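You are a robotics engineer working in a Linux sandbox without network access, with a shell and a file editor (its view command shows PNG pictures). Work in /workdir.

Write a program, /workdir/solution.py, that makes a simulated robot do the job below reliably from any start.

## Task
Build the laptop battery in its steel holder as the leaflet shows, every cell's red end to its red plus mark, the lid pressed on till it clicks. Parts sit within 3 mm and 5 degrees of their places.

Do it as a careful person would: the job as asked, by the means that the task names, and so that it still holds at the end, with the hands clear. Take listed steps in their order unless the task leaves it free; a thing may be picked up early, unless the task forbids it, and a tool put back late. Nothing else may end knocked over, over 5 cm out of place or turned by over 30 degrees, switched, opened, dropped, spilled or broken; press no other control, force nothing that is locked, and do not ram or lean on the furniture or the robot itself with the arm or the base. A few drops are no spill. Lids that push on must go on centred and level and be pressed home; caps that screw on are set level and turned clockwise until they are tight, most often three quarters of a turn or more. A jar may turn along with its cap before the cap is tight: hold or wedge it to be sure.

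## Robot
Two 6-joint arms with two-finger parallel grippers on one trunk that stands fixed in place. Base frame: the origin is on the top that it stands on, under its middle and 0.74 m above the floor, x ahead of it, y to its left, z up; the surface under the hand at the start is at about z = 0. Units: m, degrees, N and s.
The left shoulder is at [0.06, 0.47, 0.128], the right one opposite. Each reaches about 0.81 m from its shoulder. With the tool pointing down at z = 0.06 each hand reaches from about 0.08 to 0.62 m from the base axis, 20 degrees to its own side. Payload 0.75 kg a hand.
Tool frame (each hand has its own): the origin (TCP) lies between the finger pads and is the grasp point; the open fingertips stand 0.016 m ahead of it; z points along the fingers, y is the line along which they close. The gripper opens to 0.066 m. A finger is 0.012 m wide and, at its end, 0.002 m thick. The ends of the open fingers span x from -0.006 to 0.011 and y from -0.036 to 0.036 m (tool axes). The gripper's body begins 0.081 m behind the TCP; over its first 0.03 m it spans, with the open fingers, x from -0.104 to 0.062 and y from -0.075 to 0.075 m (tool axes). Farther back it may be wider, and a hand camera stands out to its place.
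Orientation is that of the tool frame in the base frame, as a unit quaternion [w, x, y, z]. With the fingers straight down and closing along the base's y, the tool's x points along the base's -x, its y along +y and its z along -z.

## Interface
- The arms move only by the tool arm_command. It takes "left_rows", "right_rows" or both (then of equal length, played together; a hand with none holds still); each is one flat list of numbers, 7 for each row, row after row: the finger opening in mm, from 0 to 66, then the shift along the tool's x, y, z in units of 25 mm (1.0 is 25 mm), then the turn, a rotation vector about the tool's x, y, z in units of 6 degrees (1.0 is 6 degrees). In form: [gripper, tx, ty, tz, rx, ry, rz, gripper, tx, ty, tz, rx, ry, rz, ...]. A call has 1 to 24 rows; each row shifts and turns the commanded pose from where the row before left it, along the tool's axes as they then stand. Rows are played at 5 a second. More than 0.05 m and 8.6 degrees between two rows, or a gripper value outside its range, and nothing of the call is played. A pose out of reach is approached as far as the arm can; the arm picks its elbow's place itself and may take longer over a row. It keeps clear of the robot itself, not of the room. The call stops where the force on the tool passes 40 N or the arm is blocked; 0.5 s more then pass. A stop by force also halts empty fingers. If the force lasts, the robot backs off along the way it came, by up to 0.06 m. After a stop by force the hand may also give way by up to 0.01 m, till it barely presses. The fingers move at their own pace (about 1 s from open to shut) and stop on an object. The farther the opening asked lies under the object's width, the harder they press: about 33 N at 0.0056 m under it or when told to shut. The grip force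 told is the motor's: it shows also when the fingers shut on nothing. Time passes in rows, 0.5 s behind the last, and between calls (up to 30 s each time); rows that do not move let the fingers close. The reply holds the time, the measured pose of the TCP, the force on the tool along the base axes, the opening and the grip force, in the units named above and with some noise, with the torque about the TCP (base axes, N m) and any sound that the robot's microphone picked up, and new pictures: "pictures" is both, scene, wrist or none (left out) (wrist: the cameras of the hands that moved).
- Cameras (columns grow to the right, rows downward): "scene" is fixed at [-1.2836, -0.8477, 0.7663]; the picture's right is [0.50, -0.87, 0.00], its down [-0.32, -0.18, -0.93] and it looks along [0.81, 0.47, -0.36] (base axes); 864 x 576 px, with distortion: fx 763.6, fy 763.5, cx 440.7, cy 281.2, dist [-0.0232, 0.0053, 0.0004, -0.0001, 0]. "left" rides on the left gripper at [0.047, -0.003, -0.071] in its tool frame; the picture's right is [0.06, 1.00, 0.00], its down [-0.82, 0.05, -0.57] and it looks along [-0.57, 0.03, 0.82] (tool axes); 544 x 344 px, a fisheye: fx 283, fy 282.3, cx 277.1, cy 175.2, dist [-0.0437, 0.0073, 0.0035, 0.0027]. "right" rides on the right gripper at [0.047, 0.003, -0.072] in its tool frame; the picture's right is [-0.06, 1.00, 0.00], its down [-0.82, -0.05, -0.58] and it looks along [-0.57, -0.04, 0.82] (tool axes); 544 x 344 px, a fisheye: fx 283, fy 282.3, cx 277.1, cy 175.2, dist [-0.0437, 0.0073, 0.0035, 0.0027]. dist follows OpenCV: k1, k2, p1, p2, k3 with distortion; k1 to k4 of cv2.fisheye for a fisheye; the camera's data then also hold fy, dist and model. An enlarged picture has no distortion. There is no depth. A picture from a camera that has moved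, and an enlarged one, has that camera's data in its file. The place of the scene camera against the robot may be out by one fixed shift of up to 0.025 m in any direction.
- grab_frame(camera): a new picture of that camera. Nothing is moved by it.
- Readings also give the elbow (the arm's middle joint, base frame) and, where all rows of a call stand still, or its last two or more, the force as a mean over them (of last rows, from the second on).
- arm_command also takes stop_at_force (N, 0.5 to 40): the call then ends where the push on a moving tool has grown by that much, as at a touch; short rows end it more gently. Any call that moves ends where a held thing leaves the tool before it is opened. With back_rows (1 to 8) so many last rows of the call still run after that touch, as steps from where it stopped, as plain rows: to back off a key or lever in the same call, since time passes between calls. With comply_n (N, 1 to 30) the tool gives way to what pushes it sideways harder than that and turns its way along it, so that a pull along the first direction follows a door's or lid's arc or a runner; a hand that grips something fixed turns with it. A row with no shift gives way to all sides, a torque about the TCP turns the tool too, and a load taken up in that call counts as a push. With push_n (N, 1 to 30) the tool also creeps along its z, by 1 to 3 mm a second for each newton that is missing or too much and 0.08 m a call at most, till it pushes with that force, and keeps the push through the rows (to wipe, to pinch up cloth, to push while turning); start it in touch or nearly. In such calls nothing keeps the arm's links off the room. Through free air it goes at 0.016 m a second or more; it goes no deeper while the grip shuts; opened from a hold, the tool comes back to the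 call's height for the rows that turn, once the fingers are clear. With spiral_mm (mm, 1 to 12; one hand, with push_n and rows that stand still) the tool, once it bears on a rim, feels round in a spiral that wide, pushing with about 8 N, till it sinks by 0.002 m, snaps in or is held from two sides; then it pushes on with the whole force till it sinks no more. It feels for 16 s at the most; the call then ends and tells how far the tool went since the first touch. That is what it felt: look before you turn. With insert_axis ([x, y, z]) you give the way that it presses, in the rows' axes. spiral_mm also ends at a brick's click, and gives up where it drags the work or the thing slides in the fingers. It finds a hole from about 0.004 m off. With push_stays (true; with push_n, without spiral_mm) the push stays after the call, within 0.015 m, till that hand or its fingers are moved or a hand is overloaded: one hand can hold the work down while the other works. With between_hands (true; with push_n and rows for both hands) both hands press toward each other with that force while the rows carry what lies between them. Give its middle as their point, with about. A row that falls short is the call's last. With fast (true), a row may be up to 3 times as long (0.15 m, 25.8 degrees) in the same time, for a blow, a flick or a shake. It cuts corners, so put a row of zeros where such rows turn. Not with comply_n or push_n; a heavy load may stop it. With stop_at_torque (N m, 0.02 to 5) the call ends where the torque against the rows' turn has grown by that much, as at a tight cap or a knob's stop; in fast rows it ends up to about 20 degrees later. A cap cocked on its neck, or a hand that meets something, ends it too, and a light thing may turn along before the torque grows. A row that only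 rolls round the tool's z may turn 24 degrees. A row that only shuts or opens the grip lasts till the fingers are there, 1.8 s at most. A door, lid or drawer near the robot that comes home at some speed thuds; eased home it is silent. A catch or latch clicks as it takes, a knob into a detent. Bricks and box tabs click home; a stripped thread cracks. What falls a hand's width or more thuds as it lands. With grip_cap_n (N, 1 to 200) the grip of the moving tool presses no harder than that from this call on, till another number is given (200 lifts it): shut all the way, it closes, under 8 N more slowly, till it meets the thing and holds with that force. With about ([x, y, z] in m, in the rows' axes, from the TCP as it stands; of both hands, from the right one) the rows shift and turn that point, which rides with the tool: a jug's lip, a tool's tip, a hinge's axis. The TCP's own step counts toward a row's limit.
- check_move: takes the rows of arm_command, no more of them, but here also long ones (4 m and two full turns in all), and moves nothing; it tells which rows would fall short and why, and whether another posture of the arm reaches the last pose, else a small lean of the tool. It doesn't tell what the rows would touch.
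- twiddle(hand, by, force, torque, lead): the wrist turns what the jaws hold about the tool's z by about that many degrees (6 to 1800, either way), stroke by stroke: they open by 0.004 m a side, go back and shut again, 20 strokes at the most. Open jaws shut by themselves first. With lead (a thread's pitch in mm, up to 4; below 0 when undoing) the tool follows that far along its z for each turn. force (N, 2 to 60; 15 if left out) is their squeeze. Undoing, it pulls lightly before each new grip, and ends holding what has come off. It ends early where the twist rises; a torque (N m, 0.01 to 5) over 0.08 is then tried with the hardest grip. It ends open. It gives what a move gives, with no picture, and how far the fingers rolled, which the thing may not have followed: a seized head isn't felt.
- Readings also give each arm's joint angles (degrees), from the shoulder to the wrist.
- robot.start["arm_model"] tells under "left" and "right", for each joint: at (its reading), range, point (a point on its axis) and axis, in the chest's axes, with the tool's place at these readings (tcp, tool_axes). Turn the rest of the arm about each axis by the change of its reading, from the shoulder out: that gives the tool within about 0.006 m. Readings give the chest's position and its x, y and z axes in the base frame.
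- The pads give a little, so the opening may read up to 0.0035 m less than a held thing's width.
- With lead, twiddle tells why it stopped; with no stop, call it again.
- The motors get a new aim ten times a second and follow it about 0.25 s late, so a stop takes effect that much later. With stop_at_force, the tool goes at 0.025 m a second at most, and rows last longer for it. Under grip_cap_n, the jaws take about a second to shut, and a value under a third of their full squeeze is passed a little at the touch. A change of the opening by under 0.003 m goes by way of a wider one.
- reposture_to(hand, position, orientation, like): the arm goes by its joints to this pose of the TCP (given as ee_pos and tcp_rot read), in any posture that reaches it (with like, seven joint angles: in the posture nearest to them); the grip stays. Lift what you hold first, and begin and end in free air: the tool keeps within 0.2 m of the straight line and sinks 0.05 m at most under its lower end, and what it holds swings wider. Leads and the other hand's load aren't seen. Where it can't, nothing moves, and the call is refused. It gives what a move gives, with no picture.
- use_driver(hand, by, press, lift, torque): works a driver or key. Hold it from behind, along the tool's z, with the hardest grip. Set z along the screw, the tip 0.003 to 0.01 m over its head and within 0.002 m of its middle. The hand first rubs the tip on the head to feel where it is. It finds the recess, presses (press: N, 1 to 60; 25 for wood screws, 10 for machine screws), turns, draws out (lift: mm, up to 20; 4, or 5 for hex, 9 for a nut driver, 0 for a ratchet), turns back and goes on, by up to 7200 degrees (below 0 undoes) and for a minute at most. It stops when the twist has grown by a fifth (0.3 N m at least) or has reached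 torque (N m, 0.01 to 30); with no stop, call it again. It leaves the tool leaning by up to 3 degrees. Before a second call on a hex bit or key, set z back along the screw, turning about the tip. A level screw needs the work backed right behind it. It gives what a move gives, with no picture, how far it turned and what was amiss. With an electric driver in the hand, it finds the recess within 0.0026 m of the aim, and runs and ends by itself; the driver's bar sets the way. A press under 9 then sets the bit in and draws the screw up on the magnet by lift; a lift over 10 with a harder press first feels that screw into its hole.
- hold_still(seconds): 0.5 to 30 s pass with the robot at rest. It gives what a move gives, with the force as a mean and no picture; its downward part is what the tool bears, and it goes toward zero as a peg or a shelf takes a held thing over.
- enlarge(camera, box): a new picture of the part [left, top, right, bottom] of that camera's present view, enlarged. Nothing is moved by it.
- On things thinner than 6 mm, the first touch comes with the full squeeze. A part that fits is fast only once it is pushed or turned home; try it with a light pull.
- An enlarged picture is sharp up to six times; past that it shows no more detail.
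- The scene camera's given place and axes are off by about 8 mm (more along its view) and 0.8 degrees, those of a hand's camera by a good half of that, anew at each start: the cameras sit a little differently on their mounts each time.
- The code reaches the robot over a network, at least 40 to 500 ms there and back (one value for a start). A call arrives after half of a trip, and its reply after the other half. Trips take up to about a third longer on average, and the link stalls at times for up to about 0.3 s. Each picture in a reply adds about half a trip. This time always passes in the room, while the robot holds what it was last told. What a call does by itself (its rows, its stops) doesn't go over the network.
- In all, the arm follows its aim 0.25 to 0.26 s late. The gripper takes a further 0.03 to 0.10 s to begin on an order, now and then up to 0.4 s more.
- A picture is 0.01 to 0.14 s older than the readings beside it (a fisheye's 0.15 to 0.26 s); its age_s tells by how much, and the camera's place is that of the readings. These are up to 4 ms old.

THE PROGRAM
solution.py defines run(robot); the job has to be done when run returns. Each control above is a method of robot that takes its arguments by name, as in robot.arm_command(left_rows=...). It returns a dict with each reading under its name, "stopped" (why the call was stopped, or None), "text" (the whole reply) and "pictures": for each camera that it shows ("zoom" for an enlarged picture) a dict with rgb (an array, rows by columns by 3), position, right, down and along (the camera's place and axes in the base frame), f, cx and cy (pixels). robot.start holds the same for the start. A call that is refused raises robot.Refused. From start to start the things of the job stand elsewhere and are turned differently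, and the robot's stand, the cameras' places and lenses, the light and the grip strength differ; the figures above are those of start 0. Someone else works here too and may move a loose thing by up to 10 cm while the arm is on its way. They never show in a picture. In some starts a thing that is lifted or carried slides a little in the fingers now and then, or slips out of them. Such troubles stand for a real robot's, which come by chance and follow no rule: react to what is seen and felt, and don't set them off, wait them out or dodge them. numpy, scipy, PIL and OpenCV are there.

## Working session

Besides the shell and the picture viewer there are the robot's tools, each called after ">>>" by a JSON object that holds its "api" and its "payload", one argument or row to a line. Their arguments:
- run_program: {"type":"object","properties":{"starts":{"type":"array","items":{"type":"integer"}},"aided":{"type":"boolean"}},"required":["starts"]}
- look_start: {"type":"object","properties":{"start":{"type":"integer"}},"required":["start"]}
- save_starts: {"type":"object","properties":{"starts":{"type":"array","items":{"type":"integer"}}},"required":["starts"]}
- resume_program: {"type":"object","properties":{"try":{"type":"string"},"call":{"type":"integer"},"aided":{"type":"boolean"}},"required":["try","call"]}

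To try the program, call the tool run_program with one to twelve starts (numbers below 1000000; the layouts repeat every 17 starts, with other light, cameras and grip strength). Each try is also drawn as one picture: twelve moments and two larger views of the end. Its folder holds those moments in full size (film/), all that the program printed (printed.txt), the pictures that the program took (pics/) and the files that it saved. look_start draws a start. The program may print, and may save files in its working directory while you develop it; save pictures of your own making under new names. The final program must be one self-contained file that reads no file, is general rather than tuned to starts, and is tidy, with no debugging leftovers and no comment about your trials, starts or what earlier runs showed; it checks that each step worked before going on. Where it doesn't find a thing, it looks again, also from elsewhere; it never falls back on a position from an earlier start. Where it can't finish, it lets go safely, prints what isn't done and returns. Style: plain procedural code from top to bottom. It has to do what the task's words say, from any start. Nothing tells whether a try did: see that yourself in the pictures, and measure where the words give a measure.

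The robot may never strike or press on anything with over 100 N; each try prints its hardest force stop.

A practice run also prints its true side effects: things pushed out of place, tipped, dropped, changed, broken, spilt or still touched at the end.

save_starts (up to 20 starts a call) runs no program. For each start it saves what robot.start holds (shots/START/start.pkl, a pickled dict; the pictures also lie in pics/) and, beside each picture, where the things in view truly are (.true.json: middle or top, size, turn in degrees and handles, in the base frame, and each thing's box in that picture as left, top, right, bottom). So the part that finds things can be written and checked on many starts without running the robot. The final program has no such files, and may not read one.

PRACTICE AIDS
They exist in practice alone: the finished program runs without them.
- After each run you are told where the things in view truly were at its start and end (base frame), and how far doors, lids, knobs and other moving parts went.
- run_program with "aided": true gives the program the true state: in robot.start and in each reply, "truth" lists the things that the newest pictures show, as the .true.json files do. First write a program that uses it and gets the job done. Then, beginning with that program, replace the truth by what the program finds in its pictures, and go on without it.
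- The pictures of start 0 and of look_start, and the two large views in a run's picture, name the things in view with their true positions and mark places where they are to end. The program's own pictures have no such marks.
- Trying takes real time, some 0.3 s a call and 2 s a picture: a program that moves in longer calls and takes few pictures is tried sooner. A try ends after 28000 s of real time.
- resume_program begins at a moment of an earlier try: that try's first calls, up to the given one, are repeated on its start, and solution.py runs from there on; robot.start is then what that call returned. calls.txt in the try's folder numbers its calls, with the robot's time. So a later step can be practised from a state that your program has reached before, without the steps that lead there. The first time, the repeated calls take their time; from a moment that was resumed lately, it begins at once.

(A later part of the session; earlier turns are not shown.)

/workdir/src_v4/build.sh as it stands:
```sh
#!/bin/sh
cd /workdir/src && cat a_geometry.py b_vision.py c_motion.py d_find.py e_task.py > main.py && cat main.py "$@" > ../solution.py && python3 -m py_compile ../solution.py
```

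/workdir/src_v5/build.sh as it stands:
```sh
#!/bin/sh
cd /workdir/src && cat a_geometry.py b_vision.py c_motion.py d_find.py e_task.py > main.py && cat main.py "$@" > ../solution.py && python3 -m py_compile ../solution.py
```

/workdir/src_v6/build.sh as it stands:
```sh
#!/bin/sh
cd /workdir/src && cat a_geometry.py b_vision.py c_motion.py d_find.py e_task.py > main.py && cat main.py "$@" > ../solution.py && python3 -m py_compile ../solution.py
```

>>> {"api": "run_program", "payload": {
  "starts": [71,72,73,75,76,77,78,79,80,81,82,83],
  "aided": true
}}

```text
start 71: the program ran to its end; ended at 1525 s after 1081 calls; force stops 0; side effects: none; picture: runs/045_start71/film.png
truly, at the start (base frame, m): steel battery holder middle [0.142, 0.008, 0.009], turned -76.0 degrees; lower battery shell middle [-0.023, -0.226, 0.006], turned -91.0 degrees; contact plate middle [0.217, -0.163, 0.014], turned -91.0 degrees; contact plate middle [0.217, -0.203, 0.014], turned -91.0 degrees; protection board middle [0.218, -0.291, 0.013], turned -91.0 degrees; lithium cell middle [0.085, 0.324, 0.014], turned -7.0 degrees; lithium cell middle [0.079, 0.274, 0.014], turned 173.0 degrees; lithium cell middle [0.074, 0.224, 0.014], turned -7.0 degrees; lithium cell middle [0.185, 0.312, 0.014], turned -7.0 degrees; lithium cell middle [0.179, 0.262, 0.014], turned -7.0 degrees; lithium cell middle [0.173, 0.213, 0.014], turned 173.0 degrees; battery lid middle [0.106, -0.284, 0.007], turned -96.0 degrees; slotted parts rack middle [0.216, -0.251, 0.007], turned -91.0 degrees; cell rack middle [0.129, 0.268, 0.004], turned -97.0 degrees; leaflet middle [0.387, -0.05, 0.133], turned -85.0 degrees
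truly, at the end (base frame, m): steel battery holder middle [0.142, 0.008, 0.009], turned -76.0 degrees; lower battery shell middle [0.141, 0.007, 0.018], turned -76.0 degrees; contact plate middle [0.129, 0.041, 0.022], turned -76.0 degrees; contact plate middle [0.146, -0.029, 0.022], turned -77.0 degrees; protection board middle [0.163, 0.012, 0.022], turned -76.0 degrees; lithium cell middle [0.109, 0.074, 0.023], turned -76.0 degrees; lithium cell middle [0.126, 0.003, 0.023], turned -76.0 degrees; lithium cell middle [0.148, 0.009, 0.023], turned -76.0 degrees; lithium cell middle [0.143, -0.066, 0.023], turned -76.0 degrees; lithium cell middle [0.13, 0.079, 0.023], turned -76.0 degrees; lithium cell middle [0.165, -0.061, 0.023], turned -76.0 degrees; battery lid middle [0.141, 0.007, 0.028], turned -76.0 degrees; slotted parts rack middle [0.213, -0.258, 0.007], turned -91.0 degrees; cell rack middle [0.129, 0.269, 0.004], turned -97.0 degrees; leaflet middle [0.387, -0.05, 0.133], turned -85.0 degrees

start 72: the program ran to its end; ended at 206 s after 128 calls; force stops 0; side effects: none; picture: runs/045_start72/film.png
truly, at the start (base frame, m): steel battery holder middle [0.145, 0.018, 0.009], turned -74.0 degrees; lower battery shell middle [-0.003, -0.273, 0.006], turned -84.0 degrees; contact plate middle [0.208, -0.221, 0.014], turned -74.0 degrees; contact plate middle [0.219, -0.259, 0.014], turned -74.0 degrees; protection board middle [0.246, -0.343, 0.013], turned -74.0 degrees; lithium cell middle [0.105, 0.336, 0.014], turned -21.0 degrees; lithium cell middle [0.086, 0.289, 0.014], turned 159.0 degrees; lithium cell middle [0.068, 0.243, 0.014], turned -21.0 degrees; lithium cell middle [0.198, 0.299, 0.014], turned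 -21.0 degrees; lithium cell middle [0.18, 0.253, 0.014], turned -21.0 degrees; lithium cell middle [0.161, 0.206, 0.014], turned 159.0 degrees; battery lid middle [0.099, -0.29, 0.007], turned -90.0 degrees; leaflet middle [0.438, -0.034, 0.133], turned -99.0 degrees; slotted parts rack middle [0.232, -0.305, 0.007], turned -74.0 degrees; cell rack middle [0.133, 0.271, 0.004], turned -111.0 degrees
truly, at the end (base frame, m): steel battery holder middle [0.071, 0.03, 0.009], turned -75.0 degrees; lower battery shell middle [-0.003, -0.273, 0.006], turned -84.0 degrees; contact plate middle [0.208, -0.221, 0.014], turned -74.0 degrees; contact plate middle [0.219, -0.259, 0.014], turned -74.0 degrees; protection board middle [0.246, -0.343, 0.013], turned -74.0 degrees; lithium cell middle [0.105, 0.336, 0.014], turned -21.0 degrees; lithium cell middle [0.086, 0.289, 0.014], turned 159.0 degrees; lithium cell middle [0.068, 0.243, 0.014], turned -21.0 degrees; lithium cell middle [0.198, 0.299, 0.014], turned -21.0 degrees; lithium cell middle [0.18, 0.253, 0.014], turned -21.0 degrees; lithium cell middle [0.161, 0.206, 0.014], turned 159.0 degrees; battery lid middle [0.099, -0.29, 0.007], turned -90.0 degrees; cell rack middle [0.133, 0.271, 0.004], turned -111.0 degrees; slotted parts rack middle [0.232, -0.305, 0.007], turned -74.0 degrees; leaflet middle [0.438, -0.034, 0.133], turned -99.0 degrees

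start 73: the program ran to its end; ended at 2587 s after 1911 calls; force stops 0; side effects: none; picture: runs/045_start73/film.png
truly, at the start (base frame, m): steel battery holder middle [0.129, 0.031, 0.009], turned -89.0 degrees; lower battery shell middle [0.002, -0.3, 0.006], turned -89.0 degrees; contact plate middle [0.225, -0.195, 0.014], turned -99.0 degrees; contact plate middle [0.218, -0.235, 0.014], turned -99.0 degrees; protection board middle [0.207, -0.322, 0.013], turned -99.0 degrees; lithium cell middle [0.002, 0.343, 0.014], turned 1.0 degrees; lithium cell middle [0.003, 0.293, 0.014], turned -179.0 degrees; lithium cell middle [0.004, 0.243, 0.014], turned 1.0 degrees; lithium cell middle [0.102, 0.345, 0.014], turned 1.0 degrees; lithium cell middle [0.103, 0.295, 0.014], turned 1.0 degrees; lithium cell middle [0.104, 0.245, 0.014], turned -179.0 degrees; battery lid middle [0.112, -0.256, 0.007], turned -89.0 degrees; leaflet middle [0.381, -0.01, 0.133], turned -87.0 degrees; slotted parts rack middle [0.211, -0.282, 0.007], turned -99.0 degrees; cell rack middle [0.053, 0.294, 0.004], turned -89.0 degrees
truly, at the end (base frame, m): steel battery holder middle [0.129, 0.031, 0.009], turned -89.0 degrees; lower battery shell middle [0.129, 0.031, 0.018], turned -89.0 degrees; contact plate middle [0.124, 0.067, 0.022], turned -89.0 degrees; contact plate middle [0.125, -0.005, 0.022], turned -89.0 degrees; protection board middle [0.151, 0.031, 0.022], turned -89.0 degrees; lithium cell middle [0.112, 0.031, 0.023], turned -89.0 degrees; lithium cell middle [0.133, 0.103, 0.023], turned -89.0 degrees; lithium cell middle [0.137, -0.041, 0.023], turned -89.0 degrees; lithium cell middle [0.111, 0.102, 0.023], turned -89.0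 degrees; lithium cell middle [0.115, -0.041, 0.023], turned -89.0 degrees; lithium cell middle [0.135, 0.032, 0.023], turned -89.0 degrees; battery lid middle [0.129, 0.031, 0.028], turned -89.0 degrees; slotted parts rack middle [0.207, -0.29, 0.007], turned -99.0 degrees; cell rack middle [0.054, 0.259, 0.004], turned -89.0 degrees; leaflet middle [0.381, -0.01, 0.133], turned -87.0 degrees

start 75: the program ran to its end; ended at 1366 s after 1051 calls; force stops 0; side effects: none; picture: runs/045_start75/film.png
truly, at the start (base frame, m): steel battery holder middle [0.147, 0.021, 0.009], turned -71.0 degrees; lower battery shell middle [0.0, -0.171, 0.006], turned -92.0 degrees; contact plate middle [0.209, -0.161, 0.014], turned -85.0 degrees; contact plate middle [0.212, -0.201, 0.014], turned -85.0 degrees; protection board middle [0.222, -0.288, 0.013], turned -85.0 degrees; lithium cell middle [0.115, 0.313, 0.014], turned 5.0 degrees; lithium cell middle [0.119, 0.263, 0.014], turned -175.0 degrees; lithium cell middle [0.123, 0.214, 0.014], turned 5.0 degrees; lithium cell middle [0.215, 0.322, 0.014], turned 5.0 degrees; lithium cell middle [0.219, 0.272, 0.014], turned 5.0 degrees; lithium cell middle [0.223, 0.222, 0.014], turned -175.0 degrees; battery lid middle [0.125, -0.26, 0.007], turned -90.0 degrees; leaflet middle [0.411, -0.115, 0.133], turned -78.0 degrees; slotted parts rack middle [0.216, -0.249, 0.007], turned -85.0 degrees; cell rack middle [0.169, 0.268, 0.004], turned -85.0 degrees
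truly, at the end (base frame, m): steel battery holder middle [0.147, 0.021, 0.009], turned -71.0 degrees; lower battery shell middle [0.147, 0.021, 0.018], turned -71.0 degrees; contact plate middle [0.13, 0.053, 0.022], turned -71.0 degrees; contact plate middle [0.154, -0.015, 0.022], turned -71.0 degrees; protection board middle [0.168, 0.027, 0.022], turned -71.0 degrees; lithium cell middle [0.108, 0.083, 0.023], turned -70.0 degrees; lithium cell middle [0.131, 0.016, 0.023], turned -71.0 degrees; lithium cell middle [0.153, 0.023, 0.023], turned -71.0 degrees; lithium cell middle [0.155, -0.052, 0.023], turned -71.0 degrees; lithium cell middle [0.129, 0.091, 0.023], turned -71.0 degrees; lithium cell middle [0.176, -0.045, 0.023], turned -71.0 degrees; battery lid middle [0.147, 0.021, 0.028], turned -71.0 degrees; slotted parts rack middle [0.213, -0.255, 0.007], turned -85.0 degrees; cell rack middle [0.169, 0.268, 0.004], turned -85.0 degrees; leaflet middle [0.411, -0.115, 0.133], turned -78.0 degrees

start 76: the program ran to its end; ended at 472 s after 229 calls; force stops 0; side effects: none; picture: runs/045_start76/film.png
truly, at the start (base frame, m): steel battery holder middle [0.152, 0.014, 0.009], turned -96.0 degrees; lower battery shell middle [-0.014, -0.284, 0.006], turned -90.0 degrees; contact plate middle [0.189, -0.2, 0.014], turned -68.0 degrees; contact plate middle [0.204, -0.237, 0.014], turned -68.0 degrees; protection board middle [0.239, -0.318, 0.013], turned -68.0 degrees; lithium cell middle [0.052, 0.335, 0.014], turned 5.0 degrees; lithium cell middle [0.056, 0.286, 0.014], turned -175.0 degrees; lithium cell middle [0.06, 0.236, 0.014], turned 5.0 degrees; lithium cell middle [0.151, 0.344, 0.014], turned 5.0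 degrees; lithium cell middle [0.156, 0.294, 0.014], turned 5.0 degrees; lithium cell middle [0.16, 0.244, 0.014], turned -175.0 degrees; battery lid middle [0.087, -0.284, 0.007], turned -91.0 degrees; slotted parts rack middle [0.222, -0.282, 0.007], turned -68.0 degrees; cell rack middle [0.106, 0.29, 0.004], turned -85.0 degrees; leaflet middle [0.407, -0.081, 0.133], turned -91.0 degrees
truly, at the end (base frame, m): steel battery holder middle [0.152, 0.014, 0.009], turned -96.0 degrees; lower battery shell middle [0.149, -0.221, 0.018], turned -93.0 degrees; contact plate middle [0.19, -0.2, 0.014], turned -68.0 degrees; contact plate middle [0.204, -0.237, 0.014], turned -68.0 degrees; protection board middle [0.239, -0.318, 0.013], turned -68.0 degrees; lithium cell middle [0.052, 0.335, 0.014], turned 5.0 degrees; lithium cell middle [0.056, 0.286, 0.014], turned -175.0 degrees; lithium cell middle [0.06, 0.236, 0.014], turned 5.0 degrees; lithium cell middle [0.151, 0.344, 0.014], turned 5.0 degrees; lithium cell middle [0.156, 0.294, 0.014], turned 5.0 degrees; lithium cell middle [0.16, 0.244, 0.014], turned -175.0 degrees; battery lid middle [0.087, -0.284, 0.007], turned -91.0 degrees; slotted parts rack middle [0.222, -0.282, 0.007], turned -68.0 degrees; cell rack middle [0.106, 0.29, 0.004], turned -85.0 degrees; leaflet middle [0.407, -0.081, 0.133], turned -91.0 degrees

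start 77: the program ran to its end; ended at 1231 s after 694 calls; force stops 0; side effects: none; picture: runs/045_start77/film.png
truly, at the start (base frame, m): steel battery holder middle [0.165, -0.052, 0.009], turned 113.0 degrees; lower battery shell middle [0.25, 0.254, 0.006], turned 90.0 degrees; contact plate middle [0.004, 0.128, 0.014], turned 98.0 degrees; contact plate middle [-0.001, 0.168, 0.014], turned 98.0 degrees; protection board middle [-0.015, 0.255, 0.013], turned 98.0 degrees; lithium cell middle [0.179, -0.374, 0.014], turned 166.0 degrees; lithium cell middle [0.191, -0.325, 0.014], turned -14.0 degrees; lithium cell middle [0.203, -0.277, 0.014], turned 166.0 degrees; lithium cell middle [0.082, -0.35, 0.014], turned 166.0 degrees; lithium cell middle [0.094, -0.301, 0.014], turned 166.0 degrees; lithium cell middle [0.106, -0.253, 0.014], turned -14.0 degrees; battery lid middle [0.1, 0.246, 0.007], turned 83.0 degrees; cell rack middle [0.142, -0.313, 0.004], turned 76.0 degrees
truly, at the end (base frame, m): steel battery holder middle [0.165, -0.052, 0.009], turned 113.0 degrees; lower battery shell middle [0.165, -0.053, 0.018], turned 113.0 degrees; contact plate middle [0.118, -0.093, 0.016], turned 113.0 degrees; contact plate middle [-0.003, 0.179, 0.014], turned 97.0 degrees; protection board middle [-0.016, 0.265, 0.013], turned 97.0 degrees; lithium cell middle [0.179, -0.374, 0.014], turned 166.0 degrees; lithium cell middle [0.191, -0.325, 0.014], turned -14.0 degrees; lithium cell middle [0.203, -0.277, 0.014], turned 166.0 degrees; lithium cell middle [0.082, -0.35, 0.014], turned 166.0 degrees; lithium cell middle [0.094, -0.301, 0.014], turned 166.0 degrees; lithium cell middle [0.106, -0.253, 0.014], turned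 -14.0 degrees; battery lid middle [0.1, 0.246, 0.007], turned 83.0 degrees; cell rack middle [0.142, -0.313, 0.004], turned 76.0 degrees; slotted parts rack middle [-0.009, 0.226, 0.007], turned 97.0 degrees

start 78: the program ran to its end; ended at 1484 s after 1105 calls; force stops 0; side effects: none; picture: runs/045_start78/film.png
truly, at the start (base frame, m): steel battery holder middle [0.157, 0.023, 0.009], turned -81.0 degrees; lower battery shell middle [-0.008, -0.247, 0.006], turned -101.0 degrees; contact plate middle [0.296, -0.18, 0.014], turned -89.0 degrees; contact plate middle [0.296, -0.22, 0.014], turned -89.0 degrees; protection board middle [0.3, -0.308, 0.013], turned -89.0 degrees; lithium cell middle [0.056, 0.313, 0.014], turned -2.0 degrees; lithium cell middle [0.054, 0.263, 0.014], turned 178.0 degrees; lithium cell middle [0.052, 0.213, 0.014], turned -2.0 degrees; lithium cell middle [0.156, 0.31, 0.014], turned -2.0 degrees; lithium cell middle [0.154, 0.26, 0.014], turned -2.0 degrees; lithium cell middle [0.152, 0.21, 0.014], turned 178.0 degrees; battery lid middle [0.162, -0.28, 0.007], turned -108.0 degrees; slotted parts rack middle [0.297, -0.268, 0.007], turned -89.0 degrees; leaflet middle [0.398, 0.121, 0.133], turned -100.0 degrees; cell rack middle [0.104, 0.262, 0.004], turned -92.0 degrees
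truly, at the end (base frame, m): steel battery holder middle [0.157, 0.023, 0.009], turned -81.0 degrees; lower battery shell middle [0.157, 0.022, 0.018], turned -81.0 degrees; contact plate middle [0.147, 0.057, 0.022], turned -81.0 degrees; contact plate middle [0.158, -0.014, 0.022], turned -80.0 degrees; protection board middle [0.179, 0.025, 0.022], turned -81.0 degrees; lithium cell middle [0.13, 0.09, 0.023], turned -81.0 degrees; lithium cell middle [0.152, -0.051, 0.023], turned -81.0 degrees; lithium cell middle [0.163, 0.024, 0.023], turned -81.0 degrees; lithium cell middle [0.142, 0.02, 0.023], turned -81.0 degrees; lithium cell middle [0.152, 0.094, 0.023], turned -81.0 degrees; lithium cell middle [0.174, -0.048, 0.023], turned -81.0 degrees; battery lid middle [0.157, 0.022, 0.028], turned -81.0 degrees; slotted parts rack middle [0.295, -0.271, 0.007], turned -89.0 degrees; cell rack middle [0.104, 0.262, 0.004], turned -92.0 degrees; leaflet middle [0.398, 0.121, 0.133], turned -100.0 degrees

start 79: the program ran to its end; ended at 1648 s after 1081 calls; force stops 0; side effects: none; picture: runs/045_start79/film.png
truly, at the start (base frame, m): steel battery holder middle [0.143, 0.021, 0.009], turned -101.0 degrees; lower battery shell middle [-0.023, -0.292, 0.006], turned -93.0 degrees; contact plate middle [0.2, -0.211, 0.014], turned -88.0 degrees; contact plate middle [0.201, -0.251, 0.014], turned -88.0 degrees; protection board middle [0.208, -0.339, 0.013], turned -88.0 degrees; lithium cell middle [0.037, 0.333, 0.014], turned 3.0 degrees; lithium cell middle [0.04, 0.283, 0.014], turned -177.0 degrees; lithium cell middle [0.042, 0.234, 0.014], turned 3.0 degrees; lithium cell middle [0.137, 0.339, 0.014], turned 3.0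 degrees; lithium cell middle [0.14, 0.289, 0.014], turned 3.0 degrees; lithium cell middle [0.142, 0.239, 0.014], turned -177.0 degrees; battery lid middle [0.064, -0.242, 0.007], turned -91.0 degrees; slotted parts rack middle [0.203, -0.299, 0.007], turned -88.0 degrees; cell rack middle [0.09, 0.286, 0.004], turned -87.0 degrees
truly, at the end (base frame, m): steel battery holder middle [0.143, 0.021, 0.009], turned -101.0 degrees; lower battery shell middle [0.143, 0.022, 0.018], turned -101.0 degrees; contact plate middle [0.145, 0.058, 0.022], turned -101.0 degrees; contact plate middle [0.13, -0.012, 0.022], turned -101.0 degrees; protection board middle [0.164, 0.018, 0.022], turned -101.0 degrees; lithium cell middle [0.141, 0.095, 0.023], turned -101.0 degrees; lithium cell middle [0.114, -0.046, 0.023], turned -101.0 degrees; lithium cell middle [0.148, 0.02, 0.023], turned -101.0 degrees; lithium cell middle [0.127, 0.025, 0.023], turned -101.0 degrees; lithium cell middle [0.162, 0.09, 0.023], turned -101.0 degrees; lithium cell middle [0.135, -0.05, 0.023], turned -101.0 degrees; battery lid middle [0.143, 0.022, 0.028], turned -101.0 degrees; slotted parts rack middle [0.201, -0.306, 0.007], turned -88.0 degrees; cell rack middle [0.087, 0.267, 0.004], turned -81.0 degrees; leaflet middle [0.42, 0.025, 0.133], turned -69.0 degrees

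start 80: the program ran to its end; ended at 1980 s after 1377 calls; force stops 0; side effects: none; picture: runs/045_start80/film.png
truly, at the start (base frame, m): steel battery holder middle [0.142, 0.012, 0.009], turned -103.0 degrees; lower battery shell middle [0.009, -0.286, 0.006], turned -86.0 degrees; contact plate middle [0.213, -0.211, 0.014], turned -75.0 degrees; contact plate middle [0.223, -0.25, 0.014], turned -75.0 degrees; protection board middle [0.247, -0.334, 0.013], turned -75.0 degrees; lithium cell middle [0.084, 0.298, 0.014], turned 14.0 degrees; lithium cell middle [0.096, 0.249, 0.014], turned -166.0 degrees; lithium cell middle [0.107, 0.201, 0.014], turned 14.0 degrees; lithium cell middle [0.181, 0.321, 0.014], turned 14.0 degrees; lithium cell middle [0.193, 0.273, 0.014], turned 14.0 degrees; lithium cell middle [0.204, 0.224, 0.014], turned -166.0 degrees; battery lid middle [0.09, -0.288, 0.007], turned -91.0 degrees; leaflet middle [0.411, 0.056, 0.133], turned -83.0 degrees; cell rack middle [0.144, 0.261, 0.004], turned -76.0 degrees; slotted parts rack middle [0.235, -0.296, 0.007], turned -75.0 degrees
truly, at the end (base frame, m): steel battery holder middle [0.142, 0.012, 0.009], turned -103.0 degrees; lower battery shell middle [0.142, 0.012, 0.018], turned -103.0 degrees; contact plate middle [0.145, 0.048, 0.022], turned -103.0 degrees; contact plate middle [0.129, -0.022, 0.022], turned -102.0 degrees; protection board middle [0.163, 0.008, 0.022], turned -103.0 degrees; lithium cell middle [0.142, 0.085, 0.023], turned -103.0 degrees; lithium cell middle [0.111, -0.055, 0.023], turned -103.0 degrees; lithium cell middle [0.148, 0.011, 0.023], turned -103.0 degrees; lithium cell middle [0.126, 0.016, 0.023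], turned -103.0 degrees; lithium cell middle [0.163, 0.081, 0.023], turned -103.0 degrees; lithium cell middle [0.132, -0.059, 0.023], turned -103.0 degrees; battery lid middle [0.142, 0.012, 0.028], turned -103.0 degrees; slotted parts rack middle [0.233, -0.301, 0.007], turned -76.0 degrees; cell rack middle [0.144, 0.261, 0.004], turned -76.0 degrees; leaflet middle [0.411, 0.056, 0.133], turned -83.0 degrees

start 81: the program ran to its end; ended at 2654 s after 2100 calls; force stops 0; side effects: none; picture: runs/045_start81/film.png
truly, at the start (base frame, m): steel battery holder middle [0.149, 0.019, 0.009], turned -102.0 degrees; lower battery shell middle [-0.009, -0.232, 0.006], turned -80.0 degrees; contact plate middle [0.192, -0.215, 0.014], turned -86.0 degrees; contact plate middle [0.195, -0.255, 0.014], turned -86.0 degrees; protection board middle [0.204, -0.343, 0.013], turned -86.0 degrees; lithium cell middle [0.063, 0.334, 0.014], turned -6.0 degrees; lithium cell middle [0.058, 0.284, 0.014], turned 174.0 degrees; lithium cell middle [0.053, 0.234, 0.014], turned -6.0 degrees; lithium cell middle [0.163, 0.323, 0.014], turned -6.0 degrees; lithium cell middle [0.157, 0.273, 0.014], turned -6.0 degrees; lithium cell middle [0.152, 0.223, 0.014], turned 174.0 degrees; battery lid middle [0.091, -0.295, 0.007], turned -89.0 degrees; leaflet middle [0.415, -0.047, 0.133], turned -72.0 degrees; cell rack middle [0.108, 0.279, 0.004], turned -96.0 degrees; slotted parts rack middle [0.199, -0.303, 0.007], turned -86.0 degrees
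truly, at the end (base frame, m): steel battery holder middle [0.149, 0.019, 0.009], turned -102.0 degrees; lower battery shell middle [0.148, 0.019, 0.018], turned -102.0 degrees; contact plate middle [0.151, 0.056, 0.023], turned -102.0 degrees; contact plate middle [0.142, -0.042, 0.016], turned 3.0 degrees; protection board middle [0.17, 0.015, 0.022], turned -102.0 degrees; lithium cell middle [0.063, 0.334, 0.014], turned -6.0 degrees; lithium cell middle [0.058, 0.284, 0.014], turned 174.0 degrees; lithium cell middle [0.053, 0.234, 0.014], turned -6.0 degrees; lithium cell middle [0.163, 0.323, 0.014], turned -6.0 degrees; lithium cell middle [0.157, 0.273, 0.014], turned -6.0 degrees; lithium cell middle [0.14, -0.053, 0.027], turned -102.0 degrees; battery lid middle [0.091, -0.295, 0.007], turned -89.0 degrees; slotted parts rack middle [0.195, -0.309, 0.007], turned -86.0 degrees; leaflet middle [0.415, -0.047, 0.133], turned -72.0 degrees; cell rack middle [0.108, 0.279, 0.004], turned -96.0 degrees
CRASH

start 82: the program ran to its end; ended at 1569 s after 1132 calls; force stops 0; side effects: none; picture: runs/045_start82/film.png
truly, at the start (base frame, m): steel battery holder middle [0.15, -0.002, 0.009], turned -70.0 degrees; lower battery shell middle [0.005, -0.265, 0.006], turned -98.0 degrees; contact plate middle [0.187, -0.217, 0.014], turned -77.0 degrees; contact plate middle [0.196, -0.256, 0.014], turned -77.0 degrees; protection board middle [0.217, -0.342, 0.013], turned -77.0 degrees; lithium cell middle [0.012, 0.296, 0.014], turned 6.0 degrees; lithium cell middle [0.018, 0.246, 0.014], turned -174.0 degrees; lithium cell middle [0.023, 0.196, 0.014], turned 6.0 degrees; lithium cell middle [0.112, 0.306, 0.014], turned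 6.0 degrees; lithium cell middle [0.117, 0.256, 0.014], turned 6.0 degrees; lithium cell middle [0.122, 0.207, 0.014], turned -174.0 degrees; battery lid middle [0.103, -0.281, 0.007], turned -93.0 degrees; leaflet middle [0.41, 0.028, 0.133], turned -91.0 degrees; cell rack middle [0.067, 0.251, 0.004], turned -84.0 degrees; slotted parts rack middle [0.206, -0.303, 0.007], turned -77.0 degrees
truly, at the end (base frame, m): steel battery holder middle [0.15, -0.002, 0.009], turned -70.0 degrees; lower battery shell middle [0.149, -0.003, 0.018], turned -70.0 degrees; contact plate middle [0.132, 0.029, 0.022], turned -70.0 degrees; contact plate middle [0.158, -0.038, 0.022], turned -69.0 degrees; protection board middle [0.17, 0.004, 0.022], turned -70.0 degrees; lithium cell middle [0.134, -0.008, 0.023], turned -70.0 degrees; lithium cell middle [0.13, 0.067, 0.023], turned -70.0 degrees; lithium cell middle [0.179, -0.068, 0.023], turned -70.0 degrees; lithium cell middle [0.109, 0.059, 0.023], turned -70.0 degrees; lithium cell middle [0.159, -0.076, 0.023], turned -70.0 degrees; lithium cell middle [0.155, -0.001, 0.023], turned -70.0 degrees; battery lid middle [0.149, -0.003, 0.028], turned -70.0 degrees; slotted parts rack middle [0.203, -0.309, 0.007], turned -77.0 degrees; cell rack middle [0.067, 0.252, 0.004], turned -84.0 degrees; leaflet middle [0.41, 0.028, 0.133], turned -91.0 degrees

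start 83: the program ran to its end; ended at 2823 s after 1796 calls; force stops 0; side effects: none; picture: runs/045_start83/film.png
truly, at the start (base frame, m): steel battery holder middle [0.157, 0.024, 0.009], turned -72.0 degrees; lower battery shell middle [-0.018, -0.26, 0.006], turned -87.0 degrees; contact plate middle [0.227, -0.19, 0.014], turned -94.0 degrees; contact plate middle [0.224, -0.23, 0.014], turned -94.0 degrees; protection board middle [0.221, -0.318, 0.013], turned -94.0 degrees; lithium cell middle [-0.011, 0.311, 0.014], turned 6.0 degrees; lithium cell middle [-0.006, 0.261, 0.014], turned -174.0 degrees; lithium cell middle [-0.001, 0.211, 0.014], turned 6.0 degrees; lithium cell middle [0.088, 0.32, 0.014], turned 6.0 degrees; lithium cell middle [0.093, 0.271, 0.014], turned 6.0 degrees; lithium cell middle [0.098, 0.221, 0.014], turned -174.0 degrees; battery lid middle [0.094, -0.241, 0.007], turned -85.0 degrees; slotted parts rack middle [0.221, -0.278, 0.007], turned -94.0 degrees; cell rack middle [0.043, 0.266, 0.004], turned -84.0 degrees; leaflet middle [0.407, -0.066, 0.133], turned -83.0 degrees
truly, at the end (base frame, m): steel battery holder middle [0.157, 0.024, 0.009], turned -72.0 degrees; lower battery shell middle [0.157, 0.024, 0.018], turned -72.0 degrees; contact plate middle [0.141, 0.057, 0.022], turned -72.0 degrees; contact plate middle [0.164, -0.011, 0.022], turned -72.0 degrees; protection board middle [0.178, 0.03, 0.022], turned -72.0 degrees; lithium cell middle [0.141, 0.019, 0.023], turned -72.0 degrees; lithium cell middle [0.141, 0.095, 0.023], turned -72.0 degrees; lithium cell middle [0.184, -0.043, 0.023], turned -72.0 degrees; lithium cell middle [0.119, 0.088, 0.023], turned -72.0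 degrees; lithium cell middle [0.164, -0.049, 0.023], turned -72.0 degrees; lithium cell middle [0.162, 0.026, 0.023], turned -72.0 degrees; battery lid middle [0.157, 0.025, 0.029], turned -72.0 degrees; slotted parts rack middle [0.217, -0.286, 0.007], turned -93.0 degrees; cell rack middle [0.043, 0.266, 0.004], turned -84.0 degrees; leaflet middle [0.407, -0.066, 0.133], turned -83.0 degrees
```

```bash
cd /workdir; ls; ls src; wc src/*.py; cat src/build.sh 2>/dev/null || cat build.sh
```

```text
__pycache__
dev
mont.py
pics
runs
shots
solution.py
src
src_v1
src_v2
src_v3
src_v4
src_v5
src_v6
src_v7
src_v8
start0
tools_layout.py
_state.py
a_geometry.py
au.py
au2.py
au3.py
b_vision.py
ba.py
ba2.py
bp.py
bt.py
bt2.py
build.sh
c_motion.py
cm.py
cs.py
d_find.py
dg.py
dims.py
dr.py
e1.py
e10.py
e11.py
e12.py
e13.py
e14.py
e15.py
e16.py
e17.py
e18.py
e2.py
e3.py
e4.py
e5.py
e6.py
e7.py
e8.py
e9.py
e_task.py
ed.py
ev.sh
ex.py
f_fallen.py
ff.py
fm.py
fm2.py
fs.py
g_job.py
gl.py
hl.py
hp.py
hs.py
ht.py
jt.py
lay.py
ld.py
lf.py
lr.py
lt.py
lt2.py
lt3.py
lt4.py
main.py
mk.py
ms.py
mv.py
nd.py
nv.py
pl.py
pt.py
q.py
raw.py
rc.py
rp.py
rs.sh
seed.py
sl.py
sm.py
st.py
t1.py
t10.py
t11.py
t12.py
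t13.py
t2.py
t3.py
t4.py
t5.py
t6.py
t7.py
t8.py
t9.py
t9b.py
tr.py
v.py
z_dev.py
    19   1354  25021 src/_state.py
   181   1131   8036 src/a_geometry.py
    10     45    627 src/au.py
     5     29    356 src/au2.py
    12     86    877 src/au3.py
   215   1636  13340 src/b_vision.py
    81    409   6289 src/ba.py
    31    128   2157 src/ba2.py
    13     85    828 src/bp.py
    16     99    910 src/bt.py
    16     89    741 src/bt2.py
   211   1242   8970 src/c_motion.py
     8     34    382 src/cm.py
    15     94    950 src/cs.py
   208   1426  10933 src/d_find.py
     7     46    468 src/dg.py
    36    122   2422 src/dims.py
     9     42    720 src/dr.py
     9     24    776 src/e1.py
    28    108   2238 src/e10.py
    24     62   1426 src/e11.py
    39    202   2526 src/e12.py
    23    101   1413 src/e13.py
     2     10    130 src/e14.py
    32    112   1860 src/e15.py
    39    148   2392 src/e16.py
     9     18    353 src/e17.py
    21     55   1036 src/e18.py
     9     28    622 src/e2.py
     9     41    538 src/e3.py
    29    100   1478 src/e4.py
    25    102   1370 src/e5.py
    26    101   2282 src/e6.py
    25     76   1467 src/e7.py
    23     74   1102 src/e8.py
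     9     46    810 src/e9.py
   282   1818  13502 src/e_task.py
     5     22    321 src/ed.py
    21     83   1339 src/ex.py
   172   1267   9738 src/f_fallen.py
    12     68    782 src/ff.py
    17     96   1109 src/fm.py
    17     92   1093 src/fm2.py
    19    110   1168 src/fs.py
   241   1254  10256 src/g_job.py
     9     51    567 src/gl.py
     9     62    594 src/hl.py
    14     43   1005 src/hp.py
    19    102   1228 src/hs.py
     8     40    477 src/ht.py
    14     63    853 src/jt.py
    15     68    906 src/lay.py
    15    112   1003 src/ld.py
    11     53    681 src/lf.py
     9     48    580 src/lr.py
    15     89   1100 src/lt.py
     8     34    471 src/lt2.py
    15     69   1115 src/lt3.py
     9     45    445 src/lt4.py
  1510   9774  74775 src/main.py
    34    132   1615 src/mk.py
    14     70    856 src/ms.py
    21     84    946 src/mv.py
    16     89    995 src/nd.py
     6     29    326 src/nv.py
     8     37    460 src/pl.py
     8     32    482 src/pt.py
    44    269   2446 src/q.py
     8     38    391 src/raw.py
     6     34    308 src/rc.py
    10     54    665 src/rp.py
     1      4     63 src/seed.py
    17     92    990 src/sl.py
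    17     89   1044 src/sm.py
    15     77    768 src/st.py
    24    162   1803 src/t1.py
     8     50    567 src/t10.py
    15     58    997 src/t11.py
    18    103   1148 src/t12.py
    18     79   1398 src/t13.py
    10     34    771 src/t2.py
     9     27    315 src/t3.py
    13     52    782 src/t4.py
    14     48   1148 src/t5.py
    17     50    958 src/t6.py
    17     52    929 src/t7.py
    18     87   1148 src/t8.py
    33    104   1776 src/t9.py
    30    122   1976 src/t9b.py
     8     46    734 src/tr.py
    61    250   3303 src/v.py
    77    317   5624 src/z_dev.py
  4555  27739 270686 total
#!/bin/sh
cd /workdir/src && cat a_geometry.py b_vision.py c_motion.py d_find.py e_task.py f_fallen.py g_job.py > main.py && cat main.py "$@" > ../solution.py && python3 -m py_compile ../solution.py
```

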